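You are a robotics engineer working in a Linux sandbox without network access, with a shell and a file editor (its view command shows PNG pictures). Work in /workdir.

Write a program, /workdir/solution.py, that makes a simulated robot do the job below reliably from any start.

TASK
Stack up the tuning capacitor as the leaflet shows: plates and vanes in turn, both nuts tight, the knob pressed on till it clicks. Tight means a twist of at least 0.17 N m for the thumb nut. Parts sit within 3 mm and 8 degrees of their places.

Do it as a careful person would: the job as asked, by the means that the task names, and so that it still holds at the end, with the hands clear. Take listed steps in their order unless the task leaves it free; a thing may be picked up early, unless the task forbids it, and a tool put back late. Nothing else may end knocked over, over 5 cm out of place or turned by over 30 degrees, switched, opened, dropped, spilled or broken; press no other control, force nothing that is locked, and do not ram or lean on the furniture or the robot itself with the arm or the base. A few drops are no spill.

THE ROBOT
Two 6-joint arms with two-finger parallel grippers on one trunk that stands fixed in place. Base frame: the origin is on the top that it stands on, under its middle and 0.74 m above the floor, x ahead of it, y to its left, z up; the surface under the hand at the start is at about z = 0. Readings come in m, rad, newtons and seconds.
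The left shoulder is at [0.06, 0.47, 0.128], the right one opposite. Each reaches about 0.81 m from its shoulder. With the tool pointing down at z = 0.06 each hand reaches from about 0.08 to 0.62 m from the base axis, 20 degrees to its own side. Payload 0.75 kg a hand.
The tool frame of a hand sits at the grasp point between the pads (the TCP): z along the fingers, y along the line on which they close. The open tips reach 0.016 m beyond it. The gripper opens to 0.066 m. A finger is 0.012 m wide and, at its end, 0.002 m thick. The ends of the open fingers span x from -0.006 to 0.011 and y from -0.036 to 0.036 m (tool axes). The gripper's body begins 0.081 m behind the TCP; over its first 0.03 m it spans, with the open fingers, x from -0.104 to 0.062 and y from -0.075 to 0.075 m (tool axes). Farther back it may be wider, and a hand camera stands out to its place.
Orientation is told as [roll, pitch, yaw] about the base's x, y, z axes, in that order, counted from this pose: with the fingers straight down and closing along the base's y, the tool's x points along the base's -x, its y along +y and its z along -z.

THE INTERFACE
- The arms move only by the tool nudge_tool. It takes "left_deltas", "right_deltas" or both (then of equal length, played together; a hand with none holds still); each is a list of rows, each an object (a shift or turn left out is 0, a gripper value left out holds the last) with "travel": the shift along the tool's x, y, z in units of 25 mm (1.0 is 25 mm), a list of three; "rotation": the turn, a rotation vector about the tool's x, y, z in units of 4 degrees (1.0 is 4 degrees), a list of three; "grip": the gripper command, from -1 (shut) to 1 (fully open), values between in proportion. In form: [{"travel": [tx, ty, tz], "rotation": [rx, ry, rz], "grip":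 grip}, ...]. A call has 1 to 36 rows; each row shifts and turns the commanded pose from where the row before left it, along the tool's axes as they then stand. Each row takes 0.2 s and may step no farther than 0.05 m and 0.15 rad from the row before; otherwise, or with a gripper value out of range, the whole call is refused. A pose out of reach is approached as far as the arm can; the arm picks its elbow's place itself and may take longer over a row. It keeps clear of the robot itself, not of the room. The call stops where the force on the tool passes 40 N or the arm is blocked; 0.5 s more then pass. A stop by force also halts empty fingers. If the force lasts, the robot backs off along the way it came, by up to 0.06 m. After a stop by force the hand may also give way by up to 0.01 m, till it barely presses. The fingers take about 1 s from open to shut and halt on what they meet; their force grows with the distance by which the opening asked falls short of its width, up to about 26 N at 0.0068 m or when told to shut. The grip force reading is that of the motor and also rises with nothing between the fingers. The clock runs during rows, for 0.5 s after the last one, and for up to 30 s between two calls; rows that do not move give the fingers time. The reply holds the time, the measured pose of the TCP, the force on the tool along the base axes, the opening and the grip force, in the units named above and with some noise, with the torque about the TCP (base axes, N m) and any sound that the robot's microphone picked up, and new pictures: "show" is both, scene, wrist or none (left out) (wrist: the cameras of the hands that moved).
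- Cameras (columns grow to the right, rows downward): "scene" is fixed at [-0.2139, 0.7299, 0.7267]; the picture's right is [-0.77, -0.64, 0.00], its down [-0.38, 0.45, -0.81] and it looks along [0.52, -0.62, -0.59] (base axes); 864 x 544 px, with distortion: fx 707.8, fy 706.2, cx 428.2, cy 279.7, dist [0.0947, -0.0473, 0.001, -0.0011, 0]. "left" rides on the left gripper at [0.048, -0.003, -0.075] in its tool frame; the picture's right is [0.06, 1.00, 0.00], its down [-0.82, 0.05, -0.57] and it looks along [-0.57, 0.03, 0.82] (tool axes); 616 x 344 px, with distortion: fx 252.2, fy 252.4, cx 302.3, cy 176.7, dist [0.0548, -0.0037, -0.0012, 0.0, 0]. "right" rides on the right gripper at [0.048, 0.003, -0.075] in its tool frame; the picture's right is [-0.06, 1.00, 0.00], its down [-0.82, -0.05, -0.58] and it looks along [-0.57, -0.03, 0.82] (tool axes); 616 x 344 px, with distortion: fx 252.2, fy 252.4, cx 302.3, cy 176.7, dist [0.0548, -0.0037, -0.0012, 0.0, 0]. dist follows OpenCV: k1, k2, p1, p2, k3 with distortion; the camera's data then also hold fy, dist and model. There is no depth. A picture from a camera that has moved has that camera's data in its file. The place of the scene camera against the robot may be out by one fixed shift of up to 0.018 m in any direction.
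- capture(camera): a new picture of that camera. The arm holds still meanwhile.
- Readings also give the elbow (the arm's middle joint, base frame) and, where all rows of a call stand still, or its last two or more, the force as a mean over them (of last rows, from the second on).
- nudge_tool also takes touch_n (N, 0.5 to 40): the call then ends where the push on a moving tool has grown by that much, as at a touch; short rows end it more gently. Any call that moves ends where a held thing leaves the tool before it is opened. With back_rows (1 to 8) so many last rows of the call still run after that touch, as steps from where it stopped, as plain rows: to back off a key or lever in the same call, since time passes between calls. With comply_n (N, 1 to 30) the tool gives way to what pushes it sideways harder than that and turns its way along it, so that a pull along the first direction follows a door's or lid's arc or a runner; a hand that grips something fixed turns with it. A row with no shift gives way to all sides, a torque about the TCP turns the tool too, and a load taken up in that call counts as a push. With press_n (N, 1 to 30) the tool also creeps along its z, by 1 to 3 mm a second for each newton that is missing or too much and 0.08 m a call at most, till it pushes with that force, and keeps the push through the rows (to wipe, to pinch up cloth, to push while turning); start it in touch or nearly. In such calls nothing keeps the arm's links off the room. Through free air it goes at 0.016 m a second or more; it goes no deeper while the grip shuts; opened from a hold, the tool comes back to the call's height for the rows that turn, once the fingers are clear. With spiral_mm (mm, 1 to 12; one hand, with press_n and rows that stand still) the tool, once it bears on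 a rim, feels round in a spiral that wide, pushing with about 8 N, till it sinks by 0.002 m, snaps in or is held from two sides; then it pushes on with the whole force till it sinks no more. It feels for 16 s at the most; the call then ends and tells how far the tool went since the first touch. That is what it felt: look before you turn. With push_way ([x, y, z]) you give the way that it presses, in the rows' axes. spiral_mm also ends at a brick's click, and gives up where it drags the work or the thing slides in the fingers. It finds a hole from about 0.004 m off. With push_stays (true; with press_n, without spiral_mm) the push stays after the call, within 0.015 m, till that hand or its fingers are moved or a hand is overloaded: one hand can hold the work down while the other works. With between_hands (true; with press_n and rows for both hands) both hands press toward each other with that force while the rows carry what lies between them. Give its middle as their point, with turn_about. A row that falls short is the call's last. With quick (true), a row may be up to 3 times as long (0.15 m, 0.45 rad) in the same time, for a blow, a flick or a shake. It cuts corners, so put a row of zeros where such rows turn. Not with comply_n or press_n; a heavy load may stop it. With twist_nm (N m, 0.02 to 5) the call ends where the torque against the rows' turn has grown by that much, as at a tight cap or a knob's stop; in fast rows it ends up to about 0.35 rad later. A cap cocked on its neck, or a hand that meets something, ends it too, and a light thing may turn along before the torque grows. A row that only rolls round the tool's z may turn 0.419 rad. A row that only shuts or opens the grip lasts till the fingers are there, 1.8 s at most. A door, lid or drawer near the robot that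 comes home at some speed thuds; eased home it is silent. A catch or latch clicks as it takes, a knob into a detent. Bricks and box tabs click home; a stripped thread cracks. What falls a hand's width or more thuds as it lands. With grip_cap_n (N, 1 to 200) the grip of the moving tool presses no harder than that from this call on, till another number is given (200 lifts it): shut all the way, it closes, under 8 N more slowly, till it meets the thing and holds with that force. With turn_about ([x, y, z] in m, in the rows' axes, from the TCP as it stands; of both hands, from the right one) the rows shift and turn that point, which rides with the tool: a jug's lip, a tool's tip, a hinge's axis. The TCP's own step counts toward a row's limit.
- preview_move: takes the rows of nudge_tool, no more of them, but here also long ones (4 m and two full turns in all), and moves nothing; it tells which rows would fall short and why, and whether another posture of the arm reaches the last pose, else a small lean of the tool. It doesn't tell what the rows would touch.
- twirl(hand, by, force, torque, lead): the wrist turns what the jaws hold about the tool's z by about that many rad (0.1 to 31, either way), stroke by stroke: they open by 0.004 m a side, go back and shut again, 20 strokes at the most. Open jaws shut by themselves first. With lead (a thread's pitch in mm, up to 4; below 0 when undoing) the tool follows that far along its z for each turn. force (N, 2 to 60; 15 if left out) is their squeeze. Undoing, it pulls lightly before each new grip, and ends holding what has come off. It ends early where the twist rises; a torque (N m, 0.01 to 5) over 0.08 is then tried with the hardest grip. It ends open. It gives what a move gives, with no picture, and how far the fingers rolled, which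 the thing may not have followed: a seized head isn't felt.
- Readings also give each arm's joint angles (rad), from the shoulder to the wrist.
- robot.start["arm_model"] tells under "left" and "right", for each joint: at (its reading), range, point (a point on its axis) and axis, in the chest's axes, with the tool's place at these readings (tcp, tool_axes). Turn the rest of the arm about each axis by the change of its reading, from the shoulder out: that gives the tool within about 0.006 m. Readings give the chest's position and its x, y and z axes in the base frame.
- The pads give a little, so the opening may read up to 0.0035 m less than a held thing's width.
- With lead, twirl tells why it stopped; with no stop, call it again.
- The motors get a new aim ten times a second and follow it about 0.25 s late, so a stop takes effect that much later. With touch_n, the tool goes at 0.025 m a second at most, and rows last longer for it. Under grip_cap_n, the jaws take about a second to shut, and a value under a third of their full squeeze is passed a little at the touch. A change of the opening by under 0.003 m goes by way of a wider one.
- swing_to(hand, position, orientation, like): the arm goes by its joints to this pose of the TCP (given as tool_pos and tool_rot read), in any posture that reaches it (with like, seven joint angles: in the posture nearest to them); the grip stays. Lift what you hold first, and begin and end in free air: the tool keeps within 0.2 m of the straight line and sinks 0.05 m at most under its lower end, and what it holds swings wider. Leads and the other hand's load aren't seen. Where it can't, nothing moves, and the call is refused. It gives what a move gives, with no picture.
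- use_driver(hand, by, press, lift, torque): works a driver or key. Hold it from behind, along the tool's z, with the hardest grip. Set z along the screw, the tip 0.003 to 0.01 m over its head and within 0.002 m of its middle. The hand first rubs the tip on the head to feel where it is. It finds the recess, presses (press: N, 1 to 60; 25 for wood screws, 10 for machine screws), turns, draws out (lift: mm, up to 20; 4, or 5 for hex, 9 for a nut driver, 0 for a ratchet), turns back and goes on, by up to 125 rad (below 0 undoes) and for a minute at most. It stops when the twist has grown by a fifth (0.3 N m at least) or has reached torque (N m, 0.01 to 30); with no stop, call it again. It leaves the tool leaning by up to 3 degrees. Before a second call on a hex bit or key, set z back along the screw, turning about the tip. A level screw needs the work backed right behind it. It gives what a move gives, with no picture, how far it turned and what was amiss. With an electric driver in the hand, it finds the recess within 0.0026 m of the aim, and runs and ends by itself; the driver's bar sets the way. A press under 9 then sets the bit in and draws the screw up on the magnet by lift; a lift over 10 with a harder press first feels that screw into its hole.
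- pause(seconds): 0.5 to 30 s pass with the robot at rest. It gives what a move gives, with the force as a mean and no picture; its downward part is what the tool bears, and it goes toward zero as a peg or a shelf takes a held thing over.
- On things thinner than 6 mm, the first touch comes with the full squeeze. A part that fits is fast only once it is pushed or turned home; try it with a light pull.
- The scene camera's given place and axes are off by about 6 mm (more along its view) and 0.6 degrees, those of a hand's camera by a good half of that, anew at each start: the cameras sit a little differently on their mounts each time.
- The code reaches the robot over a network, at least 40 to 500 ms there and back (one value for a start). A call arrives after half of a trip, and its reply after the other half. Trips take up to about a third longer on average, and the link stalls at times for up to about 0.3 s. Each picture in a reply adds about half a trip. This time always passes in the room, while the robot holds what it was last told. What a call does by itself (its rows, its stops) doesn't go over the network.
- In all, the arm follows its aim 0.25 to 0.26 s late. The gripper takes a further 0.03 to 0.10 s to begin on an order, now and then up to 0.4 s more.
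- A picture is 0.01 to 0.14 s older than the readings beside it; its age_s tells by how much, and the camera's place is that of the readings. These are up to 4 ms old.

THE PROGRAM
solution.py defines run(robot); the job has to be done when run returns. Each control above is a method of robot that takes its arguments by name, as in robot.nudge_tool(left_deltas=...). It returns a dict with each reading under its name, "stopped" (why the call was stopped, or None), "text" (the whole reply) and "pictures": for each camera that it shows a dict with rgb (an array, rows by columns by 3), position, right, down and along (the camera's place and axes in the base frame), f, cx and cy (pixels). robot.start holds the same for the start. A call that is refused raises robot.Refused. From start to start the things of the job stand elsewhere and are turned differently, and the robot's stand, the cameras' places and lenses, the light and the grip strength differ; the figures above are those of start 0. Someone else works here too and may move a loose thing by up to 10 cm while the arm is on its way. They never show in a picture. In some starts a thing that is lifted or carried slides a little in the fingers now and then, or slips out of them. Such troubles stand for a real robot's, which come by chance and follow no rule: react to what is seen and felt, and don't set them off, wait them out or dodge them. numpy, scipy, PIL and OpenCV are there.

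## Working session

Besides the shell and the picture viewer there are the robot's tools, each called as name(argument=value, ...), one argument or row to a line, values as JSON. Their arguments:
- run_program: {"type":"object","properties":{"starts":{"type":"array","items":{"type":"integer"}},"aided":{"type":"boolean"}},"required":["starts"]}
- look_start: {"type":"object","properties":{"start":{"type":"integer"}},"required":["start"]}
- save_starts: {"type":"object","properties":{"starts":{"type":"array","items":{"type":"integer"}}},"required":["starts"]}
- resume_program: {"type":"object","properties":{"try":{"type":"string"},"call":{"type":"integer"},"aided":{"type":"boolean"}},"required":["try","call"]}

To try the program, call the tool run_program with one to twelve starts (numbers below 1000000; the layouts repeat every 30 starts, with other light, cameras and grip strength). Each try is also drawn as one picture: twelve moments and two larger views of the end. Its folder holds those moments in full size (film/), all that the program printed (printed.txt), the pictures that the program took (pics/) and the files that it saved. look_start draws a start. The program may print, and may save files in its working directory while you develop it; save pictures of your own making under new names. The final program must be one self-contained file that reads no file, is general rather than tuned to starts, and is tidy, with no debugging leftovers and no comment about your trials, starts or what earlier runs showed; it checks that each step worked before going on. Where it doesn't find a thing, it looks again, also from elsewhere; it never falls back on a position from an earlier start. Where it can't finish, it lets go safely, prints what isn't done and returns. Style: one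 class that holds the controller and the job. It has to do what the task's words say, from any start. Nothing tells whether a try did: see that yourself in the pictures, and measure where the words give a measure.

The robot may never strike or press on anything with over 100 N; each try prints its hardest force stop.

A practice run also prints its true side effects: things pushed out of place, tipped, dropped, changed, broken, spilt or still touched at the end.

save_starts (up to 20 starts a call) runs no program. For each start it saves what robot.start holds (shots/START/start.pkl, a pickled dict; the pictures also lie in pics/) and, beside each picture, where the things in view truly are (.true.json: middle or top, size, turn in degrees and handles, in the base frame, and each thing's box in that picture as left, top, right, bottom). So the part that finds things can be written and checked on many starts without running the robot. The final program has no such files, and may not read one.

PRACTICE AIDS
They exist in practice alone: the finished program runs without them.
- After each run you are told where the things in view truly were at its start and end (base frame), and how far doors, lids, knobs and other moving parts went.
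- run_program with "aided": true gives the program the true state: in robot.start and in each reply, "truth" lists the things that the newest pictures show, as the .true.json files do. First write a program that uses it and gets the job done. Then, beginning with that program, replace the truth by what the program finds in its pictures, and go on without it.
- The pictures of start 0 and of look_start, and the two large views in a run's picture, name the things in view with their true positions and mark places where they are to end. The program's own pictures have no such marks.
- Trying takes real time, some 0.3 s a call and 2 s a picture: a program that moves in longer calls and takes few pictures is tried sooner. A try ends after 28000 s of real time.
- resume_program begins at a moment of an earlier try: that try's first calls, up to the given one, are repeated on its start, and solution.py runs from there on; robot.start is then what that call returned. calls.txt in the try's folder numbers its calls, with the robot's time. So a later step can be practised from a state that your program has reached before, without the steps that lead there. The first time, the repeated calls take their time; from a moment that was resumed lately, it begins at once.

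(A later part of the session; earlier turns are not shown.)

```bash
cd /workdir; cat tmp/t30.py; cat tmp/t31.py; grep -l "not surely" runs/0[12]*/printed.txt runs/030*/printed.txt 2>/dev/null; python3 st.py runs/030* 2>/dev/null | cut -c1-260; grep -h "TRAPPED \|INJECT" runs/030*/trace.txt | cut -c1-330
```

```text
exec(open('tmp/v.py').read())
cases=[('030_start200',209,223),('030_start201',256,262),('030_start213',215,222),('030_start215',136,143),('030_start206',240,253),('030_start229',58,68),('028_start43',177,200),('028_start59',197,220)]
rows=[]
for run,a,b in cases:
    L=runlog('runs/'+run);j=jobof(L);ims=[]
    for i in range(a,b+1):
        if not L[i]['files']: continue
        v=viewat(j,L,i);c=apply(j.base,(0,0,.04));d=norm(v.T[:3,3]-c);uv=project(v,apply(inv(v.T),c[None]))
        if d<.3 and shows(v,uv)[0]:
            r=int(252*.11/d);im=cv2.resize(crop(pic(L,i),uv[0],r,1),(300,300),interpolation=cv2.INTER_CUBIC);cv2.putText(im,f'{run[-3:]} {i} {d:.2f}',(2,14),0,.5,(0,255,255));ims.append(im)
    ims=ims[-2:]
    rows+=ims+[np.zeros((300,300,3),np.uint8)]*(2-len(ims))
cv2.imwrite('tmp/m1.png',np.vstack([np.hstack(rows[k:k+4]) for k in range(0,len(rows),4)]))
exec(open('tmp/v.py').read())
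cases={'200':('030_start200',209,223,PLATE,4),'201':('030_start201',256,262,VANE,5),'213':('030_start213',215,222,PLATE,4),'215':('030_start215',136,143,VANE,1),'206':('030_start206',228,253,PLATE,4),'229':('030_start229',60,68,PLATE,0),'43':('028_start43',177,200,PLATE,6),'59':('028_start59',197,220,PLATE,6),
'227':('030_start227',305,311,VANE,7),'227p':('030_start227',305,311,PLATE,7),'204':('030_start204',130,156,VANE,3),'204p':('030_start204',317,343,PLATE,6),'201p':('030_start201',160,183,PLATE,4),'227n':('030_start227',305,311,NUT,7)}
def case(name,most=4):
    run,a,b,kind,n=cases[name]
    L=runlog('runs/'+run);j=jobof(L);V=[];j.stack=assembly_steps()[:n]
    for i in range(a,b+1):
        if not L[i]['files']: continue
        v=viewat(j,L,i,L[b]['state']['errors']);j.base=L[b]['state']['base'];c=apply(j.base,(0,0,.04));d=norm(v.T[:3,3]-c);uv=project(v,apply(inv(v.T),c[None]));v.i=i;v.d=d;v.way=unit(c-v.T[:3,3])
        if .19<d<.3 and shows(v,uv)[0] and v.arm.width>.06: V.append(v)
    S=[V[-1]]
    while len(S)<min(most,len(V)): S.append(max(V,key=lambda v:min(norm(v.way-s.way) for s in S)))
    T={tuple(t['centre']):t for r in L[a:b+1] for t in r.get('truth') or [] if t['name'].split()[-1]==kind.name.split()[-1] and 'end' not in t['name'] and norm(t['centre'][:2]-j.base[:2,3])<.15}
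    return L,j,S,kind,T
if __name__=='__main__':
  for name in sys.argv[1:]:
    L,j,S,kind,T=case(name);t=time.process_time();p=j.astray_in(S,kind)
    print(name,kind.name,[(v.i,round(v.d,2)) for v in S],'cpu',round(time.process_time()-t),[(c,t['yaw'],t['tilt']) for c,t in T.items() if t['tilt']>3][:2])
    seen=[]
    for p in sorted(j.log,key=lambda p:-p.score):
        if len(seen)<4 and all(likeness(p.T,q.T)<.5 for q in seen):
            seen.append(p);print('   ',round(p.score,2),p.all,apply(p.T,kind.middle).round(3),'tilt',round(tilt_of(p.T)/DEG),'n',sum(likeness(p.T,q.T)>.5 for q in j.log),'col',[round(colour_merit(v,kind,p.T),2) for v in S])
    pickle.dump([(p.T,p.score) for p in seen],open(f'tmp/stray_{name}.pkl','wb'))
77 279s INJECT plate [0.3 2.0 -0.0]
92 312s INJECT vane [8.6 -44.2 -0.0]
109 363s INJECT plate [0.1 10.0 -0.0]
142 516s INJECT plate [18.6 41.0 -0.0]
223 1056s TRAPPED ((notched [180.0 140.0 6.0] 31.00 180) (notched [206.0 71.0 41.0] 30.00 0) (notched [206.0 71.0 29.0] 29.00 0) (notched [218.0 132.0 21.0] 26.00 17) (brass v [231.0 56.0 29.0] 30.00 0) (brass v [263.0 -16.0 7.0] 13.00 16))
157 510s INJECT plate [-18.5 41.0 -0.0]
220 730s INJECT vane [-12.9 -21.4 -0.0]
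262 971s TRAPPED ((notched [327.0 -5.0 29.0] -104.00 0) (notched [327.0 -5.0 53.0] -104.00 0) (notched [327.0 -6.0 41.0] -104.00 0) (brass v [299.0 -13.0 29.0] -104.00 0) (brass v [253.0 -61.0 20.0] -62.00 22) (brass v [299.0 -13.0 41.0] -104.00 0))
128 425s INJECT vane [4.7 -8.8 -0.0]
165 587s INJECT vane [0.7 -1.9 -0.0]
181 622s INJECT plate [8.4 44.2 -0.0]
237 847s INJECT vane [-14.6 -42.6 -0.0]
315 1137s INJECT plate [-24.9 37.5 -0.0]
133 418s INJECT vane [16.0 -19.2 -0.0]
175 578s INJECT vane [15.8 -19.4 -0.0]
225 725s INJECT plate [1.6 1.1 -0.0]
129 434s INJECT plate [-6.6 24.1 -0.0]
166 595s INJECT plate [26.6 36.3 -0.0]
222 952s TRAPPED ((notched [243.0 23.0 29.0] -5.00 0) (notched [242.0 101.0 6.0] -7.00 180) (notched [263.0 63.0 24.0] -4.00 22) (notched [243.0 23.0 41.0] -5.00 0) (brass v [255.0 -3.0 41.0] -5.00 0) (brass v [293.0 -94.0 15.0] 87.00 0) (brass v [255.0 -3.0 29.0] -6.00 0) (red col [147.0 6.0 5.0] 27.00 0))
111 412s INJECT vane [2.8 -9.6 -0.0]
143 574s TRAPPED ((notched [356.0 -1.0 29.0] -93.00 0) (brass v [313.0 -37.0 29.0] 132.00 168) (fluted  [244.0 -37.0 10.0] -84.00 0))
139 459s INJECT vane [-2.2 -24.9 -0.0]
174 619s INJECT vane [-3.3 -44.9 -0.0]
248 851s INJECT plate [-1.5 1.3 -0.0]
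311 1098s TRAPPED ((notched [283.0 -14.0 65.0] 91.00 0) (notched [283.0 -14.0 29.0] 92.00 0) (notched [283.0 -14.0 53.0] 91.00 0) (notched [283.0 -14.0 41.0] 92.00 0) (brass v [309.0 1.0 29.0] 89.00 0) (brass v [309.0 2.0 41.0] 92.00 0) (brass v [309.0 2.0 53.0] 92.00 0) (thumb n [406.0 -11.0 7.0] -76.00 0))
58 248s INJECT plate [-8.7 4.9 -0.0]
77 313s INJECT plate [-0.4 10.0 -0.0]
334 1104s INJECT vane [0.5 -1.9 -0.0]
```

```bash
cd /workdir; python3 tmp/t30.py; python3 st.py 029 | cut -c1-300; grep -c . runs/029*/printed.txt; cat runs/029*/printed.txt | sort | uniq -c
```

```text
runs/029_start122/printed.txt:1
runs/029_start130/printed.txt:1
runs/029_start131/printed.txt:1
runs/029_start133/printed.txt:1
runs/029_start137/printed.txt:1
runs/029_start140/printed.txt:1
runs/029_start148/printed.txt:1
runs/029_start149/printed.txt:1
      8 The capacitor is stacked, both nuts are tight and the knob has clicked.Traceback (most recent call last):
  File "/workdir/st.py", line 5, in <module>
    for l in open(f'runs/{d}/trace.txt'):
             ~~~~^^^^^^^^^^^^^^^^^^^^^^^
FileNotFoundError: [Errno 2] No such file or directory: 'runs/029/trace.txt'
```

View /workdir/tmp/m1.png

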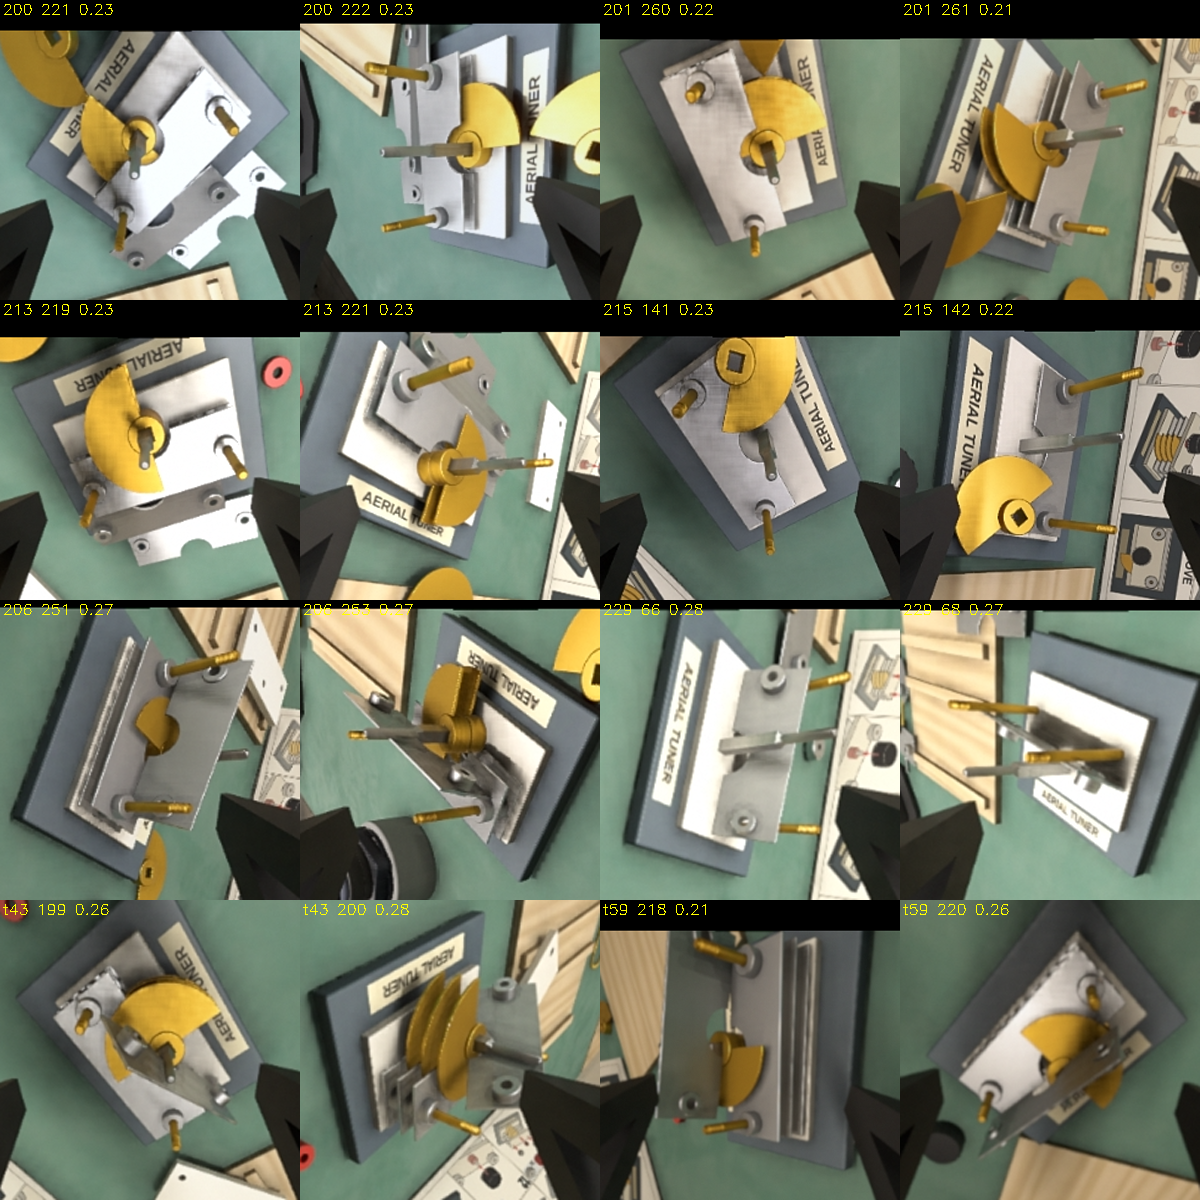

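```bash
cd /workdir; for s in 028_start43:165:182 028_start59:185:202; do IFS=: read r a b <<<$s; echo == $r; awk -v a=$a -v b=$b '$1>=a && $1<=b' runs/$r/trace.txt | grep -v "grasp\|SEAT\|found\|locate" | cut -c1-170; done
```

```text
== 028_start43
172 539s settle 1 [0.3 1.1 -0.7]
174 542s shut 0.0436 0.0443
175 545s load (0.77 239 [-0.8 0.0 0.0 -4.8 6.7 -2.9])
176 549s STOPPED stopped in row 12 (left hand): the held thing left the tool; the commanded pose is now the measured one
176 549s LOST plate [0.3641 0.0288 0.0000]
180 554s below (0.75 267 [0.3 0.1 -0.6 -2.1 1.5 -1.3])
== 028_start59
192 597s settle 1 [-1.5 -0.3 -0.6]
194 600s shut 0.0437 0.0443
195 603s load (0.68 239 [-1.6 0.3 0.8 -7.4 3.2 -5.8])
196 608s STOPPED stopped in row 18 (left hand): the held thing left the tool; the commanded pose is now the measured one
196 608s LOST plate [0.1851 0.0442 0.0000]
200 613s below (0.64 367 [0.0 0.6 -0.1 -2.6 -1.1 1.5])
```

```bash
cd /workdir; grep -n "LOST" runs/029*/trace.txt | cut -c1-140; n=$(grep "LOST plate" runs/029_start130/trace.txt | tail -1 | cut -d' ' -f1); echo $n
```

```text
runs/029_start122/trace.txt:214:161 492s LOST vane [0.4075 -0.3747 0.0000]
runs/029_start130/trace.txt:250:181 554s LOST plate [0.3707 0.0276 0.0000]
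runs/029_start130/trace.txt:309:241 747s LOST plate [0.2871 -0.0396 0.0000]
runs/029_start130/trace.txt:402:316 969s LOST collar [0.2082 -0.1658 -0.0006]
runs/029_start131/trace.txt:442:365 1156s LOST thumb nut [0.7338 0.2012 0.0227]
runs/029_start131/trace.txt:534:419 1419s LOST thumb nut [0.2358 0.3423 0.0143]
runs/029_start131/trace.txt:606:463 1624s LOST thumb nut [0.5482 0.1415 0.0230]
runs/029_start131/trace.txt:655:494 1764s LOST thumb nut [0.7346 0.3974 0.0233]
runs/029_start131/trace.txt:739:540 1969s LOST thumb nut [0.1600 0.5049 0.0048]
runs/029_start133/trace.txt:82:54 257s LOST plate [0.1812 0.0622 0.0005]
runs/029_start137/trace.txt:318:226 635s LOST vane [0.2747 -0.3777 0.0006]
runs/029_start140/trace.txt:216:153 486s LOST plate [0.2827 0.3192 0.0000]
runs/029_start148/trace.txt:241:192 612s LOST plate [0.5255 0.2493 0.0000]
runs/029_start148/trace.txt:282:227 723s LOST vane [0.2027 -0.0915 0.0000]
runs/029_start148/trace.txt:304:243 790s LOST vane [0.1670 0.0172 0.0000]
runs/029_start148/trace.txt:356:286 949s LOST vane [0.1699 0.0413 0.0000]
241
```

```bash
cd /workdir; cat tmp/t29.py; python3 tmp/t29.py | cut -c1-200; ls runs | awk -F_ '{print $1}' | uniq -c | tail -9 | tr '\n' ' '
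```

```text
import glob,pickle,numpy as np,sys
n=0
for d in sorted(glob.glob('runs/0[23][0-9]_*')):
    if int(d[5:8])<25: continue
    try: L=pickle.load(open(d+'/log.pkl','rb'))
    except Exception: continue
    n+=1
    shut={int(l.split()[0]):l for l in open(d+'/trace.txt') if ' shut ' in l}
    for i,r in enumerate(L):
        if 'left the tool' in (r.get('stopped') or ''):
            h='left' if '(left' in r['stopped'] else 'right';k=max([s for s in shut if s<i],default=0);st=r['state'];ld=st['load'][h]
            p=np.array(r[h+'_tool_pos']);print(d[5:],i,h,ld and ld[0],'dt %.1f'%(r['t']-L[k]['t']),'z %.3f'%p[2],'dbase %.3f'%np.hypot(*(p[:2]-st['base'][:2,3])),r.get('heard'),'grip',L[k][h+'_grasp_force'])
print(n,'runs')
025_start18 226 right plate dt 9.7 z 0.020 dbase 0.186 None grip 32.8
025_start3 169 left plate dt 3.2 z 0.092 dbase 0.270 None grip 33.2
026_start14 57 right plate dt 5.4 z 0.165 dbase 0.142 thud grip 29.0
027_start1 423 left None dt 179.6 z 0.098 dbase 0.067 None grip 33.2
027_start10 105 left plate dt 2.9 z 0.091 dbase 0.442 None grip 32.6
027_start6 197 left plate dt 1.4 z 0.034 dbase 0.446 None grip 33.0
028_start42 175 left plate dt 1.4 z 0.033 dbase 0.214 None grip 33.1
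028_start43 161 left plate dt 1.3 z 0.036 dbase 0.245 None grip 33.7
028_start43 176 left plate dt 6.6 z 0.142 dbase 0.043 None grip 32.3
028_start47 227 right end plate dt 15.3 z 0.161 dbase 0.052 None grip 20.8
028_start51 91 right vane dt 7.0 z 0.222 dbase 0.317 thud grip 32.9
028_start59 134 left plate dt 1.2 z 0.034 dbase 0.542 None grip 26.5
028_start59 180 left plate dt 1.2 z 0.037 dbase 0.547 None grip 26.0
028_start59 196 left plate dt 7.7 z 0.137 dbase 0.046 None grip 26.4
029_start122 161 right vane dt 2.6 z 0.103 dbase 0.393 None grip 21.2
029_start130 181 right plate dt 2.5 z 0.101 dbase 0.104 None grip 33.1
029_start140 153 left plate dt 2.2 z 0.090 dbase 0.272 None grip 23.5
029_start148 192 left plate dt 2.9 z 0.092 dbase 0.362 None grip 32.7
029_start148 227 right vane dt 5.3 z 0.168 dbase 0.130 None grip 33.2
029_start148 243 left vane dt 9.6 z 0.146 dbase 0.168 thud grip 33.8
030_start201 192 left plate dt 5.6 z 0.144 dbase 0.165 None grip 28.7
030_start206 53 left plate dt 1.2 z 0.037 dbase 0.403 None grip 32.9
030_start206 164 right vane dt 3.4 z 0.095 dbase 0.147 None grip 32.9
030_start215 45 right vane dt 2.1 z 0.076 dbase 0.134 None grip 32.3
030_start229 190 left plate dt 47.2 z 0.079 dbase 0.023 None grip 21.0
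48 runs
      4 022       4 023       8 024       8 025       8 026       8 027       8 028       8 029       8 030 
```

```bash
cd /workdir; cat src/c_view.py; sed -n '/^def plate_shape/,/^def end_plate/p;/^def vane_shape/,/^def /p;/^POST_X/p' src/b_shape.py; cat tmp/v.py | cut -c1-220
```

```text
# ---------------------------------------------------------------- pictures, and fitting edge models to them

def view_of(picture):
    """A picture with its lens, its camera's pose T, and the mask of what is clear to see."""
    rgb = np.ascontiguousarray(picture['rgb'], np.uint8)
    u, _, vt = np.linalg.svd(np.array([picture['right'], picture['down'], picture['along']], float).T)
    clear = np.zeros(rgb.shape[:2], np.uint8)
    clear[4:-3, 3:-3] = 1
    return Record(rgb=rgb, image=rgb.astype(np.float32), clear=clear, responses=None,
                  f=np.array([picture['f'], picture.get('fy', picture['f'])], float),
                  c=np.array([picture['cx'], picture['cy']], float),
                  k=np.array(picture.get('dist', np.zeros(5)), float), T=pose(u @ vt, picture['position']))


def project(view, points):
    """Pixels of points that are given in the camera's frame."""
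    z = np.maximum(points[..., 2], 1e-3)
    x, y = points[..., 0] / z, points[..., 1] / z
    r = np.minimum(x * x + y * y, 2.5)
    k1, k2, p1, p2, k3 = view.k
    g = 1 + r * (k1 + r * (k2 + r * k3))
    return np.stack([x * g + 2 * p1 * x * y + p2 * (r + 2 * x * x),
                     y * g + p1 * (r + 2 * y * y) + 2 * p2 * x * y], -1) * view.f + view.c


def ray(view, pixel):
    lens = np.array([[view.f[0], 0, view.c[0]], [0, view.f[1], view.c[1]], [0, 0, 1]])
    return np.r_[cv2.undistortPoints(np.array(pixel, float).reshape(1, 1, 2), lens, view.k).ravel(), 1]


def shows(view, pixels):
    h, w = view.clear.shape
    p = np.clip(np.rint(pixels), 0, (w - 1, h - 1)).astype(int)
    return view.clear[p[..., 1], p[..., 0]] > 0


def contrast(difference):
    """Size of a colour difference, with hue counting for more than brightness."""
    grey = (difference[..., 0] + difference[..., 1] + difference[..., 2]) / 3
    hue = sum((difference[..., i] - grey) ** 2 for i in range(3))
    return np.sqrt(grey ** 2 + 2 * hue)


def seen_edges(view, shape, T, covers=()):
    """The edge points of shape at T (camera frame) that nothing hides, with their pixels and normals."""
    points, tangents, seen = outline(shape, inv(T)[:3, 3])
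    placed = apply(T, points)
    for other, where in covers:
        back = inv(where)
        seen &= ~hides(other, apply(back, placed), back[:3, 3], 0.6)
    pixels, tangents = project(view, placed), tangents @ T[:3, :3].T
    end_on = np.abs((tangents * placed).sum(1)) > 0.95 * np.linalg.norm(placed, axis=1)
    seen &= shows(view, pixels) & (placed[:, 2] > 0.02) & ~end_on
    along = project(view, placed + tangents * 1e-4) - pixels
    along /= np.linalg.norm(along, axis=1)[:, None] + 1e-9
    return points[seen], pixels[seen], np.c_[along[seen, 1], -along[seen, 0]]


def find_edges(view, pixels, normals, reach, spread):
    """Distance along each normal to the likeliest edge, and that edge's contrast (0: none)."""
    s = np.arange(-reach - 1, reach + 1.01, 0.5)
    middle = pixels[:, None] + normals[:, None] * s[None, :, None]
    profiles = []
    for side in (-1, 0, 1):
        grid = (middle + side * (normals[:, ::-1] * (1, -1))[:, None]).astype(np.float32)
        profiles.append(cv2.remap(view.image, grid[..., 0], grid[..., 1], cv2.INTER_CUBIC,
                                  borderMode=cv2.BORDER_REPLICATE))
    mean = sum(profiles) / 3
    across = contrast(mean[:, 2:] - mean[:, :-2])
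    sideways = contrast(profiles[2] - profiles[0])[:, 2:-2] / 2
    a, b, c = across[:, :-2], across[:, 1:-1], across[:, 2:]
    s = s[2:-2]
    merit = ((b >= a) & (b > c) & (b > 3) & (sideways < 0.6 * b)) * np.sqrt(b) * np.exp(-0.5 * (s / spread) ** 2)
    i = merit.argmax(1)
    k = np.arange(len(pixels))
    a, b, c = a[k, i], b[k, i], c[k, i]
    offset = s[i] + np.clip(0.25 * (a - c) / np.minimum(a - 2 * b + c, -1e-6), -0.3, 0.3)
    return offset, b * (merit[k, i] > 0)


NUDGES = np.array([twist(d) for d in np.eye(6) * 1e-5])


def fit_shape(view, shape, T, sigma, reaches=(4, 3, 2, 2, 1.5), covers=(), prior=None):
    """Fits the pose T (camera frame); sigma tells how far it may stray from prior, in the body's axes.

    Gives the pose, the share of its edges that were found, their number, and what they tell of the pose.
    For a round body all directions count alike, so that one straight edge does not pass for it.
    """
    prior = T if prior is None else prior
    stiffness = np.diag(1 / np.asarray(sigma, float) ** 2)
    information = np.zeros((6, 6))
    for reach in reaches:
        points, pixels, normals = seen_edges(view, shape, T, covers)
        if len(points) < 8:
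            break
        offset, strength = find_edges(view, pixels, normals, np.ceil(reach), 0.6 * reach)
        steps = project(view, np.array([apply(T @ nudge, points) for nudge in NUDGES]))
        J = ((steps - pixels) * normals).sum(2).T / 1e-5
        stray = twist_of(inv(prior) @ T)
        x = np.zeros(6)
        for scale in (0.6 * reach, 0.35 * reach, 0.25 * reach):
            w = np.minimum(strength / 15, 1) / (1 + ((offset - J @ x) / scale) ** 2) ** 2 / (0.4 + scale) ** 2
            information = J.T @ (w[:, None] * J)
            x = np.linalg.solve(information + stiffness, J.T @ (w * offset) - stiffness @ stray)
        T = T @ twist(x)
    points, pixels, normals = seen_edges(view, shape, T, covers)
    if len(points) < 8:
        return Record(T=T, score=0.0, count=0, information=np.zeros((6, 6)))
    offset, strength = find_edges(view, pixels, normals, 2, 1)
    alike = (np.abs(normals @ normals.T) > 0.92).sum(1) if shape.round else np.ones(len(points))
    score = np.average(np.minimum(strength / 8, 1) * np.exp(-0.5 * (offset / 0.7) ** 2), weights=1 / np.maximum(alike, 4))
    return Record(T=T, score=float(score), count=len(points), information=information)


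def edge_responses(view):
    """For eight directions: how well each pixel lies on an edge with that normal."""
    if view.responses is None:
        smooth = cv2.GaussianBlur(view.image, (0, 0), 0.8)
        gx, gy = (cv2.Sobel(smooth, cv2.CV_32F, *d, scale=1 / 8) for d in ((1, 0), (0, 1)))
        strengths = [contrast(gx * np.float32(np.cos(a)) + gy * np.float32(np.sin(a)))
                     for a in np.arange(8) * np.pi / 8]
        peak = np.max(strengths, 0)
        crest = peak / (cv2.dilate(peak, np.ones((3, 3))) + 1e-3)
        weight = peak ** 2 / (peak ** 2 + 25) * crest ** 2
        maps = [cv2.GaussianBlur(weight * (s / (peak + 1e-3)) ** 8, (0, 0), 1.2) for s in strengths]
        maps = np.array([np.minimum(2 * m, 1) for m in maps])
        view.responses = np.where(view.clear > 0, maps - 0.5 * maps.mean(0), 0.15).astype(np.float32)
    return view.responses


def search(view, shape, guesses, span, keep=4, covers=()):
    """Slides each guessed pose up to span pixels over the picture; gives the best ones, moved there."""
    span = int(np.ceil(span))
    padded = np.pad(edge_responses(view), ((0, 0), (span, span), (span, span)), constant_values=0.15)
    windows = np.lib.stride_tricks.sliding_window_view(padded, (2 * span + 1, 2 * span + 1), (1, 2))
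    found = []
    for T in guesses:
        points, pixels, normals = seen_edges(view, shape, T, covers)
        if len(points) < 12:
            continue
        thin = slice(None, None, 1 + len(points) // 200)
        p = np.rint(pixels[thin]).astype(int)
        bins = np.rint(np.arctan2(normals[thin, 1], normals[thin, 0]) / np.pi * 8).astype(int) % 8
        scores = windows[bins, p[:, 1], p[:, 0]].mean(0)
        row, column = np.unravel_index(scores.argmax(), scores.shape)
        middle = apply(T, points).mean(0)
        moved = ray(view, project(view, middle) + (column - span, row - span))
        found.append((scores[row, column], pose(align(unit(middle), unit(moved))) @ T))
    found.sort(key=lambda item: -item[0])
    return [T for _, T in found[:keep]]
POST_X, POST_Y, SHAFT_Y = 48.0, 13.75, -12.21
def plate_shape():
    """The notched plate; its origin lies midway between the feet of its two bosses."""
    shape = new_shape()
    front, back, radius, notch = -22.62, 21.72, 15.83, (0, -23.17)
    a = np.arcsin((front - notch[1]) / radius)
    x = radius * np.cos(a)
    curves = [line((-58, front), (-x, front), 16), arc(notch, radius, 20, np.pi - a, a),
              line((x, front), (58, front), 16), *rectangle(-58, 58, front, back, 40, 16)[1:]]
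    sheet = within(-58, 58, front, back)
    add_slab(shape, curves, 3.2, 4.3, lambda u, v: np.minimum(sheet(u, v), np.hypot(u, v - notch[1]) - radius))
    for side in (-1, 1):
        add_rod(shape, (side * POST_X, 0), 8, 4.3, 12, 24, 3)
        add_rim(shape, [arc((side * POST_X, 0), 3.34, 14)], 12)
        add_rod(shape, (side * POST_X, 0), 8, 0, 3.2, 0, 0)
        add_rim(shape, [arc((side * POST_X, 0), 8, 24), arc((side * POST_X, 0), 3.34, 14)], 0, -1)
    return shape


def vane_shape():
def vane_shape():
    shape = new_shape()
    shape = new_shape()
    curves = [arc((0, 0), 40, 50, -np.pi / 2, np.pi / 2), line((0, 40), (0, 11.9), 12), line((0, -11.9), (0, -40), 12)]
    curves = [arc((0, 0), 40, 50, -np.pi / 2, np.pi / 2), line((0, 40), (0, 11.9), 12), line((0, -11.9), (0, -40), 12)]
    add_slab(shape, curves, 8.6, 10, lambda u, v: np.minimum(u, 40 - np.hypot(u, v)))
    add_slab(shape, curves, 8.6, 10, lambda u, v: np.minimum(u, 40 - np.hypot(u, v)))
    add_rod(shape, (0, 0), 11.9, 0, 12, 32, 3)
    add_rod(shape, (0, 0), 11.9, 0, 12, 32, 3)
    add_rim(shape, rectangle(-4.39, 4.39, -4.39, 4.39, 4, 4), 12)
    add_rim(shape, rectangle(-4.39, 4.39, -4.39, 4.39, 4, 4), 12)
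    add_rim(shape, rectangle(-4.39, 4.39, -4.39, 4.39, 4, 4), 0, -1)
    add_rim(shape, rectangle(-4.39, 4.39, -4.39, 4.39, 4, 4), 0, -1)
    return shape
    return shape




def end_plate_shape():
def end_plate_shape():
exec(open('dev.py').read())
def crop(f,c,r=45,sc=3):
    im=cv2.imread(f+'.png');im=cv2.copyMakeBorder(im,r,r,r,r,0);x,y=map(int,c);return cv2.resize(im[y:y+2*r,x:x+2*r],None,fx=sc,fy=sc,interpolation=cv2.INTER_CUBIC)
def pic(L,i): return list(L[i]['files'].values())[0]
def jobof(L):
    j=CapacitorJob.__new__(CapacitorJob);j.say=lambda *a:None;j.stack=[];j.parts=[];j.spares=[];j.lost=[];j.log=[];j.base=None
    j.arms=[Record(hand=h,shoulder=np.array([.06,.47*s,.128]),side=s,errors=np.zeros(21),load=None,seat=inv(read_pose(L[0],h))@load(L[0]['files'][h]).T) for h,s in(('left',1),('right',-1))]
    return j
def viewat(j,L,i,errors=None):
    r=L[i];h=list(r['files'])[0];a=j.arms[h=='right'];a.errors=(errors or r['state']['errors'])[h];k=i
    while h+'_tool_pos' not in L[k]: k-=1
    a.q=inverse(a.shoulder,read_pose(L[k],h));a.width=L[k][h+'_grip_width'];j.base=r['state']['base']
    return j.wrist_view(a,{'pictures':{h:loadpic(r['files'][h])}})
def nearest(v,r,name):
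    T=[t for t in r['truth'] if t['name']==name]
    return min(T,key=lambda t:norm(t['centre']-v.T[:3,3])) if T else None
def joint(V,Ts,make,par,free,sig,reaches=(3,2,2,1.5,1.5,1.5)):
    par=dict(par);Ts=list(Ts);T0=list(Ts)
    for reach in reaches:
        S=make(par);Sk=[make({**par,k:par[k]+.01}) for k in free];H=np.eye(len(free))*1.;g=np.zeros(len(free));R=[]
        for i,v in enumerate(V):
            Ts[i]=T=fit_shape(v,S,Ts[i],sig,(reach,),prior=T0[i]).T;eye=inv(T)[:3,3]
            P,tg,seen=outline(S,eye);pl=apply(T,P);uv=project(v,pl);seen&=shows(v,uv);al=project(v,pl+tg@T[:3,:3].T*1e-4)-uv;al/=np.linalg.norm(al,axis=1)[:,None]+1e-9
            P,uv,n=P[seen],uv[seen],np.c_[al[seen,1],-al[seen,0]];off,st=find_edges(v,uv,n,np.ceil(reach),.6*reach)
            J=((np.array([project(v,apply(T@twist(d),P)) for d in np.eye(6)*1e-5])-uv)*n).sum(2).T/1e-5
            K=((np.array([project(v,apply(T,outline(s,eye)[0][seen])) for s in Sk])-uv)*n).sum(2).T/.01
            w=np.minimum(st/15,1)/(1+(off/(.35*reach))**2)**2/.25;A=np.linalg.inv(J.T@(w[:,None]*J)+np.diag(1/np.square(sig)));B=K.T@(w[:,None]*J)
            pr=J.T@(w*off)-twist_of(inv(T0[i])@T)/np.square(sig)
            H+=K.T@(w[:,None]*K)-B@A@B.T;g+=K.T@(w*off)-B@A@pr;R.append(off[st>0])
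        x=np.linalg.solve(H,g)*1.3
        for k,d in zip(free,x): par[k]+=d
    sd=np.sqrt(np.diag(np.linalg.inv(H)))
    print(' '.join(f'{k}={par[k]:.2f}({s:.2f})' for k,s in zip(free,sd)),'mad',np.median(np.abs(np.concatenate(R))).round(3))
    return par,Ts
```

```bash
cd /workdir; sed -n '1,105p' src/b_shape.py; grep -n -A12 "^def placed_fit\|^def fuse\|^def likeness" src/*.py | cut -d- -f3- | cut -c1-170
```

```text
# ---------------------------------------------------------------- edge models (built in mm, asked in m)

def line(a, b, n):
    a, b = np.array(a, float), np.array(b, float)
    return a + ((np.arange(n) + 0.5) / n)[:, None] * (b - a), np.tile(unit(b - a), (n, 1))


def arc(centre, radius, n, a0=0.0, a1=2 * np.pi):
    a = a0 + (a1 - a0) * (np.arange(n) + 0.5) / n
    return centre + radius * np.c_[np.cos(a), np.sin(a)], np.sign(a1 - a0) * np.c_[-np.sin(a), np.cos(a)]


def rectangle(x0, x1, y0, y1, n, m):
    return [line((x0, y0), (x1, y0), n), line((x1, y0), (x1, y1), m),
            line((x1, y1), (x0, y1), n), line((x0, y1), (x0, y0), m)]


def within(x0, x1, y0, y1):
    return lambda x, y: np.minimum(np.minimum(x - x0, x1 - x), np.minimum(y - y0, y1 - y))


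def new_shape(is_round=False):
    """A body of slabs and upright rods; an edge row holds point, tangent, side normal and the face it bounds."""
    return Record(edges=np.zeros((0, 10)), slabs=[], rods=[], round=is_round)


def add_rim(shape, curves, z, facing=0):
    for points, tangents in curves:
        zero = np.zeros(len(points))
        rows = np.c_[points, zero + z, tangents, zero, tangents[:, 1], -tangents[:, 0], zero, zero + facing]
        shape.edges = np.vstack([shape.edges, rows])


def add_line(shape, a, b, n):
    shape.edges = np.vstack([shape.edges, np.hstack([*line(a, b, n), np.zeros((n, 4))])])


def add_slab(shape, curves, z0, z1, inside):
    add_rim(shape, curves, z1, 1)
    add_rim(shape, curves, z0, -1)
    shape.slabs.append((z0, z1, inside))


def add_rod(shape, centre, radius, z0, z1, around, along):
    if around:
        add_rim(shape, [arc(centre, radius, around)], z1, 1)
        add_rim(shape, [arc(centre, radius, around)], z0, -1)
    shape.rods.append((*centre, radius, z0, z1, along))


def hides(shape, points, eye, margin=-0.05):
    """Which points the body covers from eye, when it is grown by margin (mm)."""
    p = points / MM
    d = eye / MM - p
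    d[np.abs(d[:, 2]) < 1e-6, 2] = 1e-6
    hidden = np.zeros(len(p), bool)
    for z0, z1, inside in shape.slabs:
        for z in (z0 + 0.1, (z0 + z1) / 2, z1 - 0.1):
            t = (z - p[:, 2]) / d[:, 2]
            hidden |= (t > 0) & (t < 1) & (inside(p[:, 0] + t * d[:, 0], p[:, 1] + t * d[:, 1]) > -margin)
    for x, y, radius, z0, z1, _ in shape.rods:
        ta, tb = (z0 + 0.1 - p[:, 2]) / d[:, 2], (z1 - 0.1 - p[:, 2]) / d[:, 2]
        low, high = np.maximum(np.minimum(ta, tb), 0), np.minimum(np.maximum(ta, tb), 1)
        o = p[:, :2] - (x, y)
        t = np.clip(-(o * d[:, :2]).sum(1) / ((d[:, :2] ** 2).sum(1) + 1e-9), low, high)
        hidden |= (high > low) & (np.hypot(*(o + t[:, None] * d[:, :2]).T) < radius + margin)
    return hidden


def outline(shape, eye):
    """Edge points, their tangents, and which of them can be seen from eye."""
    e = eye / MM
    to_eye = e - shape.edges[:, :3]
    facing = shape.edges[:, 9]
    seen = [((shape.edges[:, 6:9] * to_eye).sum(1) > 0) | (facing * to_eye[:, 2] > 0) | (facing == 0)]
    points, tangents = [shape.edges[:, :3]], [shape.edges[:, 3:6]]
    for x, y, radius, z0, z1, along in shape.rods:
        distance = max(np.hypot(e[0] - x, e[1] - y), 1e-6)
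        for side in (-1, 1):
            a = np.arctan2(e[1] - y, e[0] - x) + side * np.arccos(min(1, radius / distance))
            foot = (x + radius * np.cos(a), y + radius * np.sin(a))
            p, t = line((*foot, z0), (*foot, z1), along)
            points.append(p)
            tangents.append(t)
            seen.append(np.full(along, distance > radius))
    points = np.vstack(points) * MM
    return points, np.vstack(tangents), np.concatenate(seen) & ~hides(shape, points, eye)


POST_X, POST_Y, SHAFT_Y = 48.0, 13.75, -12.21


def base_shape():
    shape = new_shape()
    slab, ceramic = (-78.36, 78.36, -60.78, 60.28), (-61.84, 61.84, -34.12, 37.57)
    add_slab(shape, rectangle(*slab, 40, 30), 10.3, 16.1, within(*slab))
    add_slab(shape, rectangle(*ceramic, 40, 24), 16.1, 22.8, within(*ceramic))
    add_rim(shape, rectangle(-50.1, 50.1, -57.4, -41.1, 24, 6), 16.3)
    for side in (-1, 1):
        add_rod(shape, (side * POST_X, POST_Y), 2.82, 22.8, 90.2, 0, 20)
        add_rim(shape, [arc((side * POST_X, POST_Y), 2.82, 12)], 22.8, -1)
        add_rim(shape, [arc((side * POST_X, POST_Y), 2.1, 12)], 91.8)
    half = 3.93
src/a_geom.py:100:def likeness(a, b):
    """Near 1 for two poses of a hand that would take hold in the same way, near 0 for unlike ones."""
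    step = twist_of(inv(a) @ b)
    return np.exp(-(norm(step[:3]) / 0.015) ** 2 - (norm(step[3:]) / 0.45) ** 2)


def turned_about(T, point, rot):
    """The pose T, turned by rot (in its own axes) about a point of its own."""
    return T @ pose(rot, point - rot @ point)

src/f_calib.py:77:def placed_fit(view, kind, fit):
    """A fit in the base frame, with its uncertainty in the base's axes; small things are unsure in depth."""
    T = view.T @ fit.T
    both = np.kron(np.eye(2), T[:3, :3])
    depth = np.r_[T[:3, 3] - view.T[:3, 3], 0, 0, 0] * 0.00015 / kind.radius
    spread = both @ covariance(fit, [0.0004] * 3 + [0.004] * 3) @ both.T + np.outer(depth, depth)
    return Record(T=T, spread=spread, score=fit.score)


src/f_calib.py:86:def fuse(kind, a, b):
    """The pose that agrees best with two fits of the same part; the later one, b, if they disagree."""
    rot = align(a.T[:3, 2], b.T[:3, 2]) if kind.round else b.T[:3, :3] @ a.T[:3, :3].T
    step = np.r_[b.T[:3, 3] - a.T[:3, 3], turn_of(rot)]
    weighed = np.linalg.solve(a.spread + b.spread, step)
    if step @ weighed > 60:
        return b
    step = a.spread @ weighed
    return Record(T=pose(turn(step[3:]) @ a.T[:3, :3], a.T[:3, 3] + step[:3]), score=max(a.score, b.score),
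                  spread=a.spread @ np.linalg.solve(a.spread + b.spread, b.spread))
```

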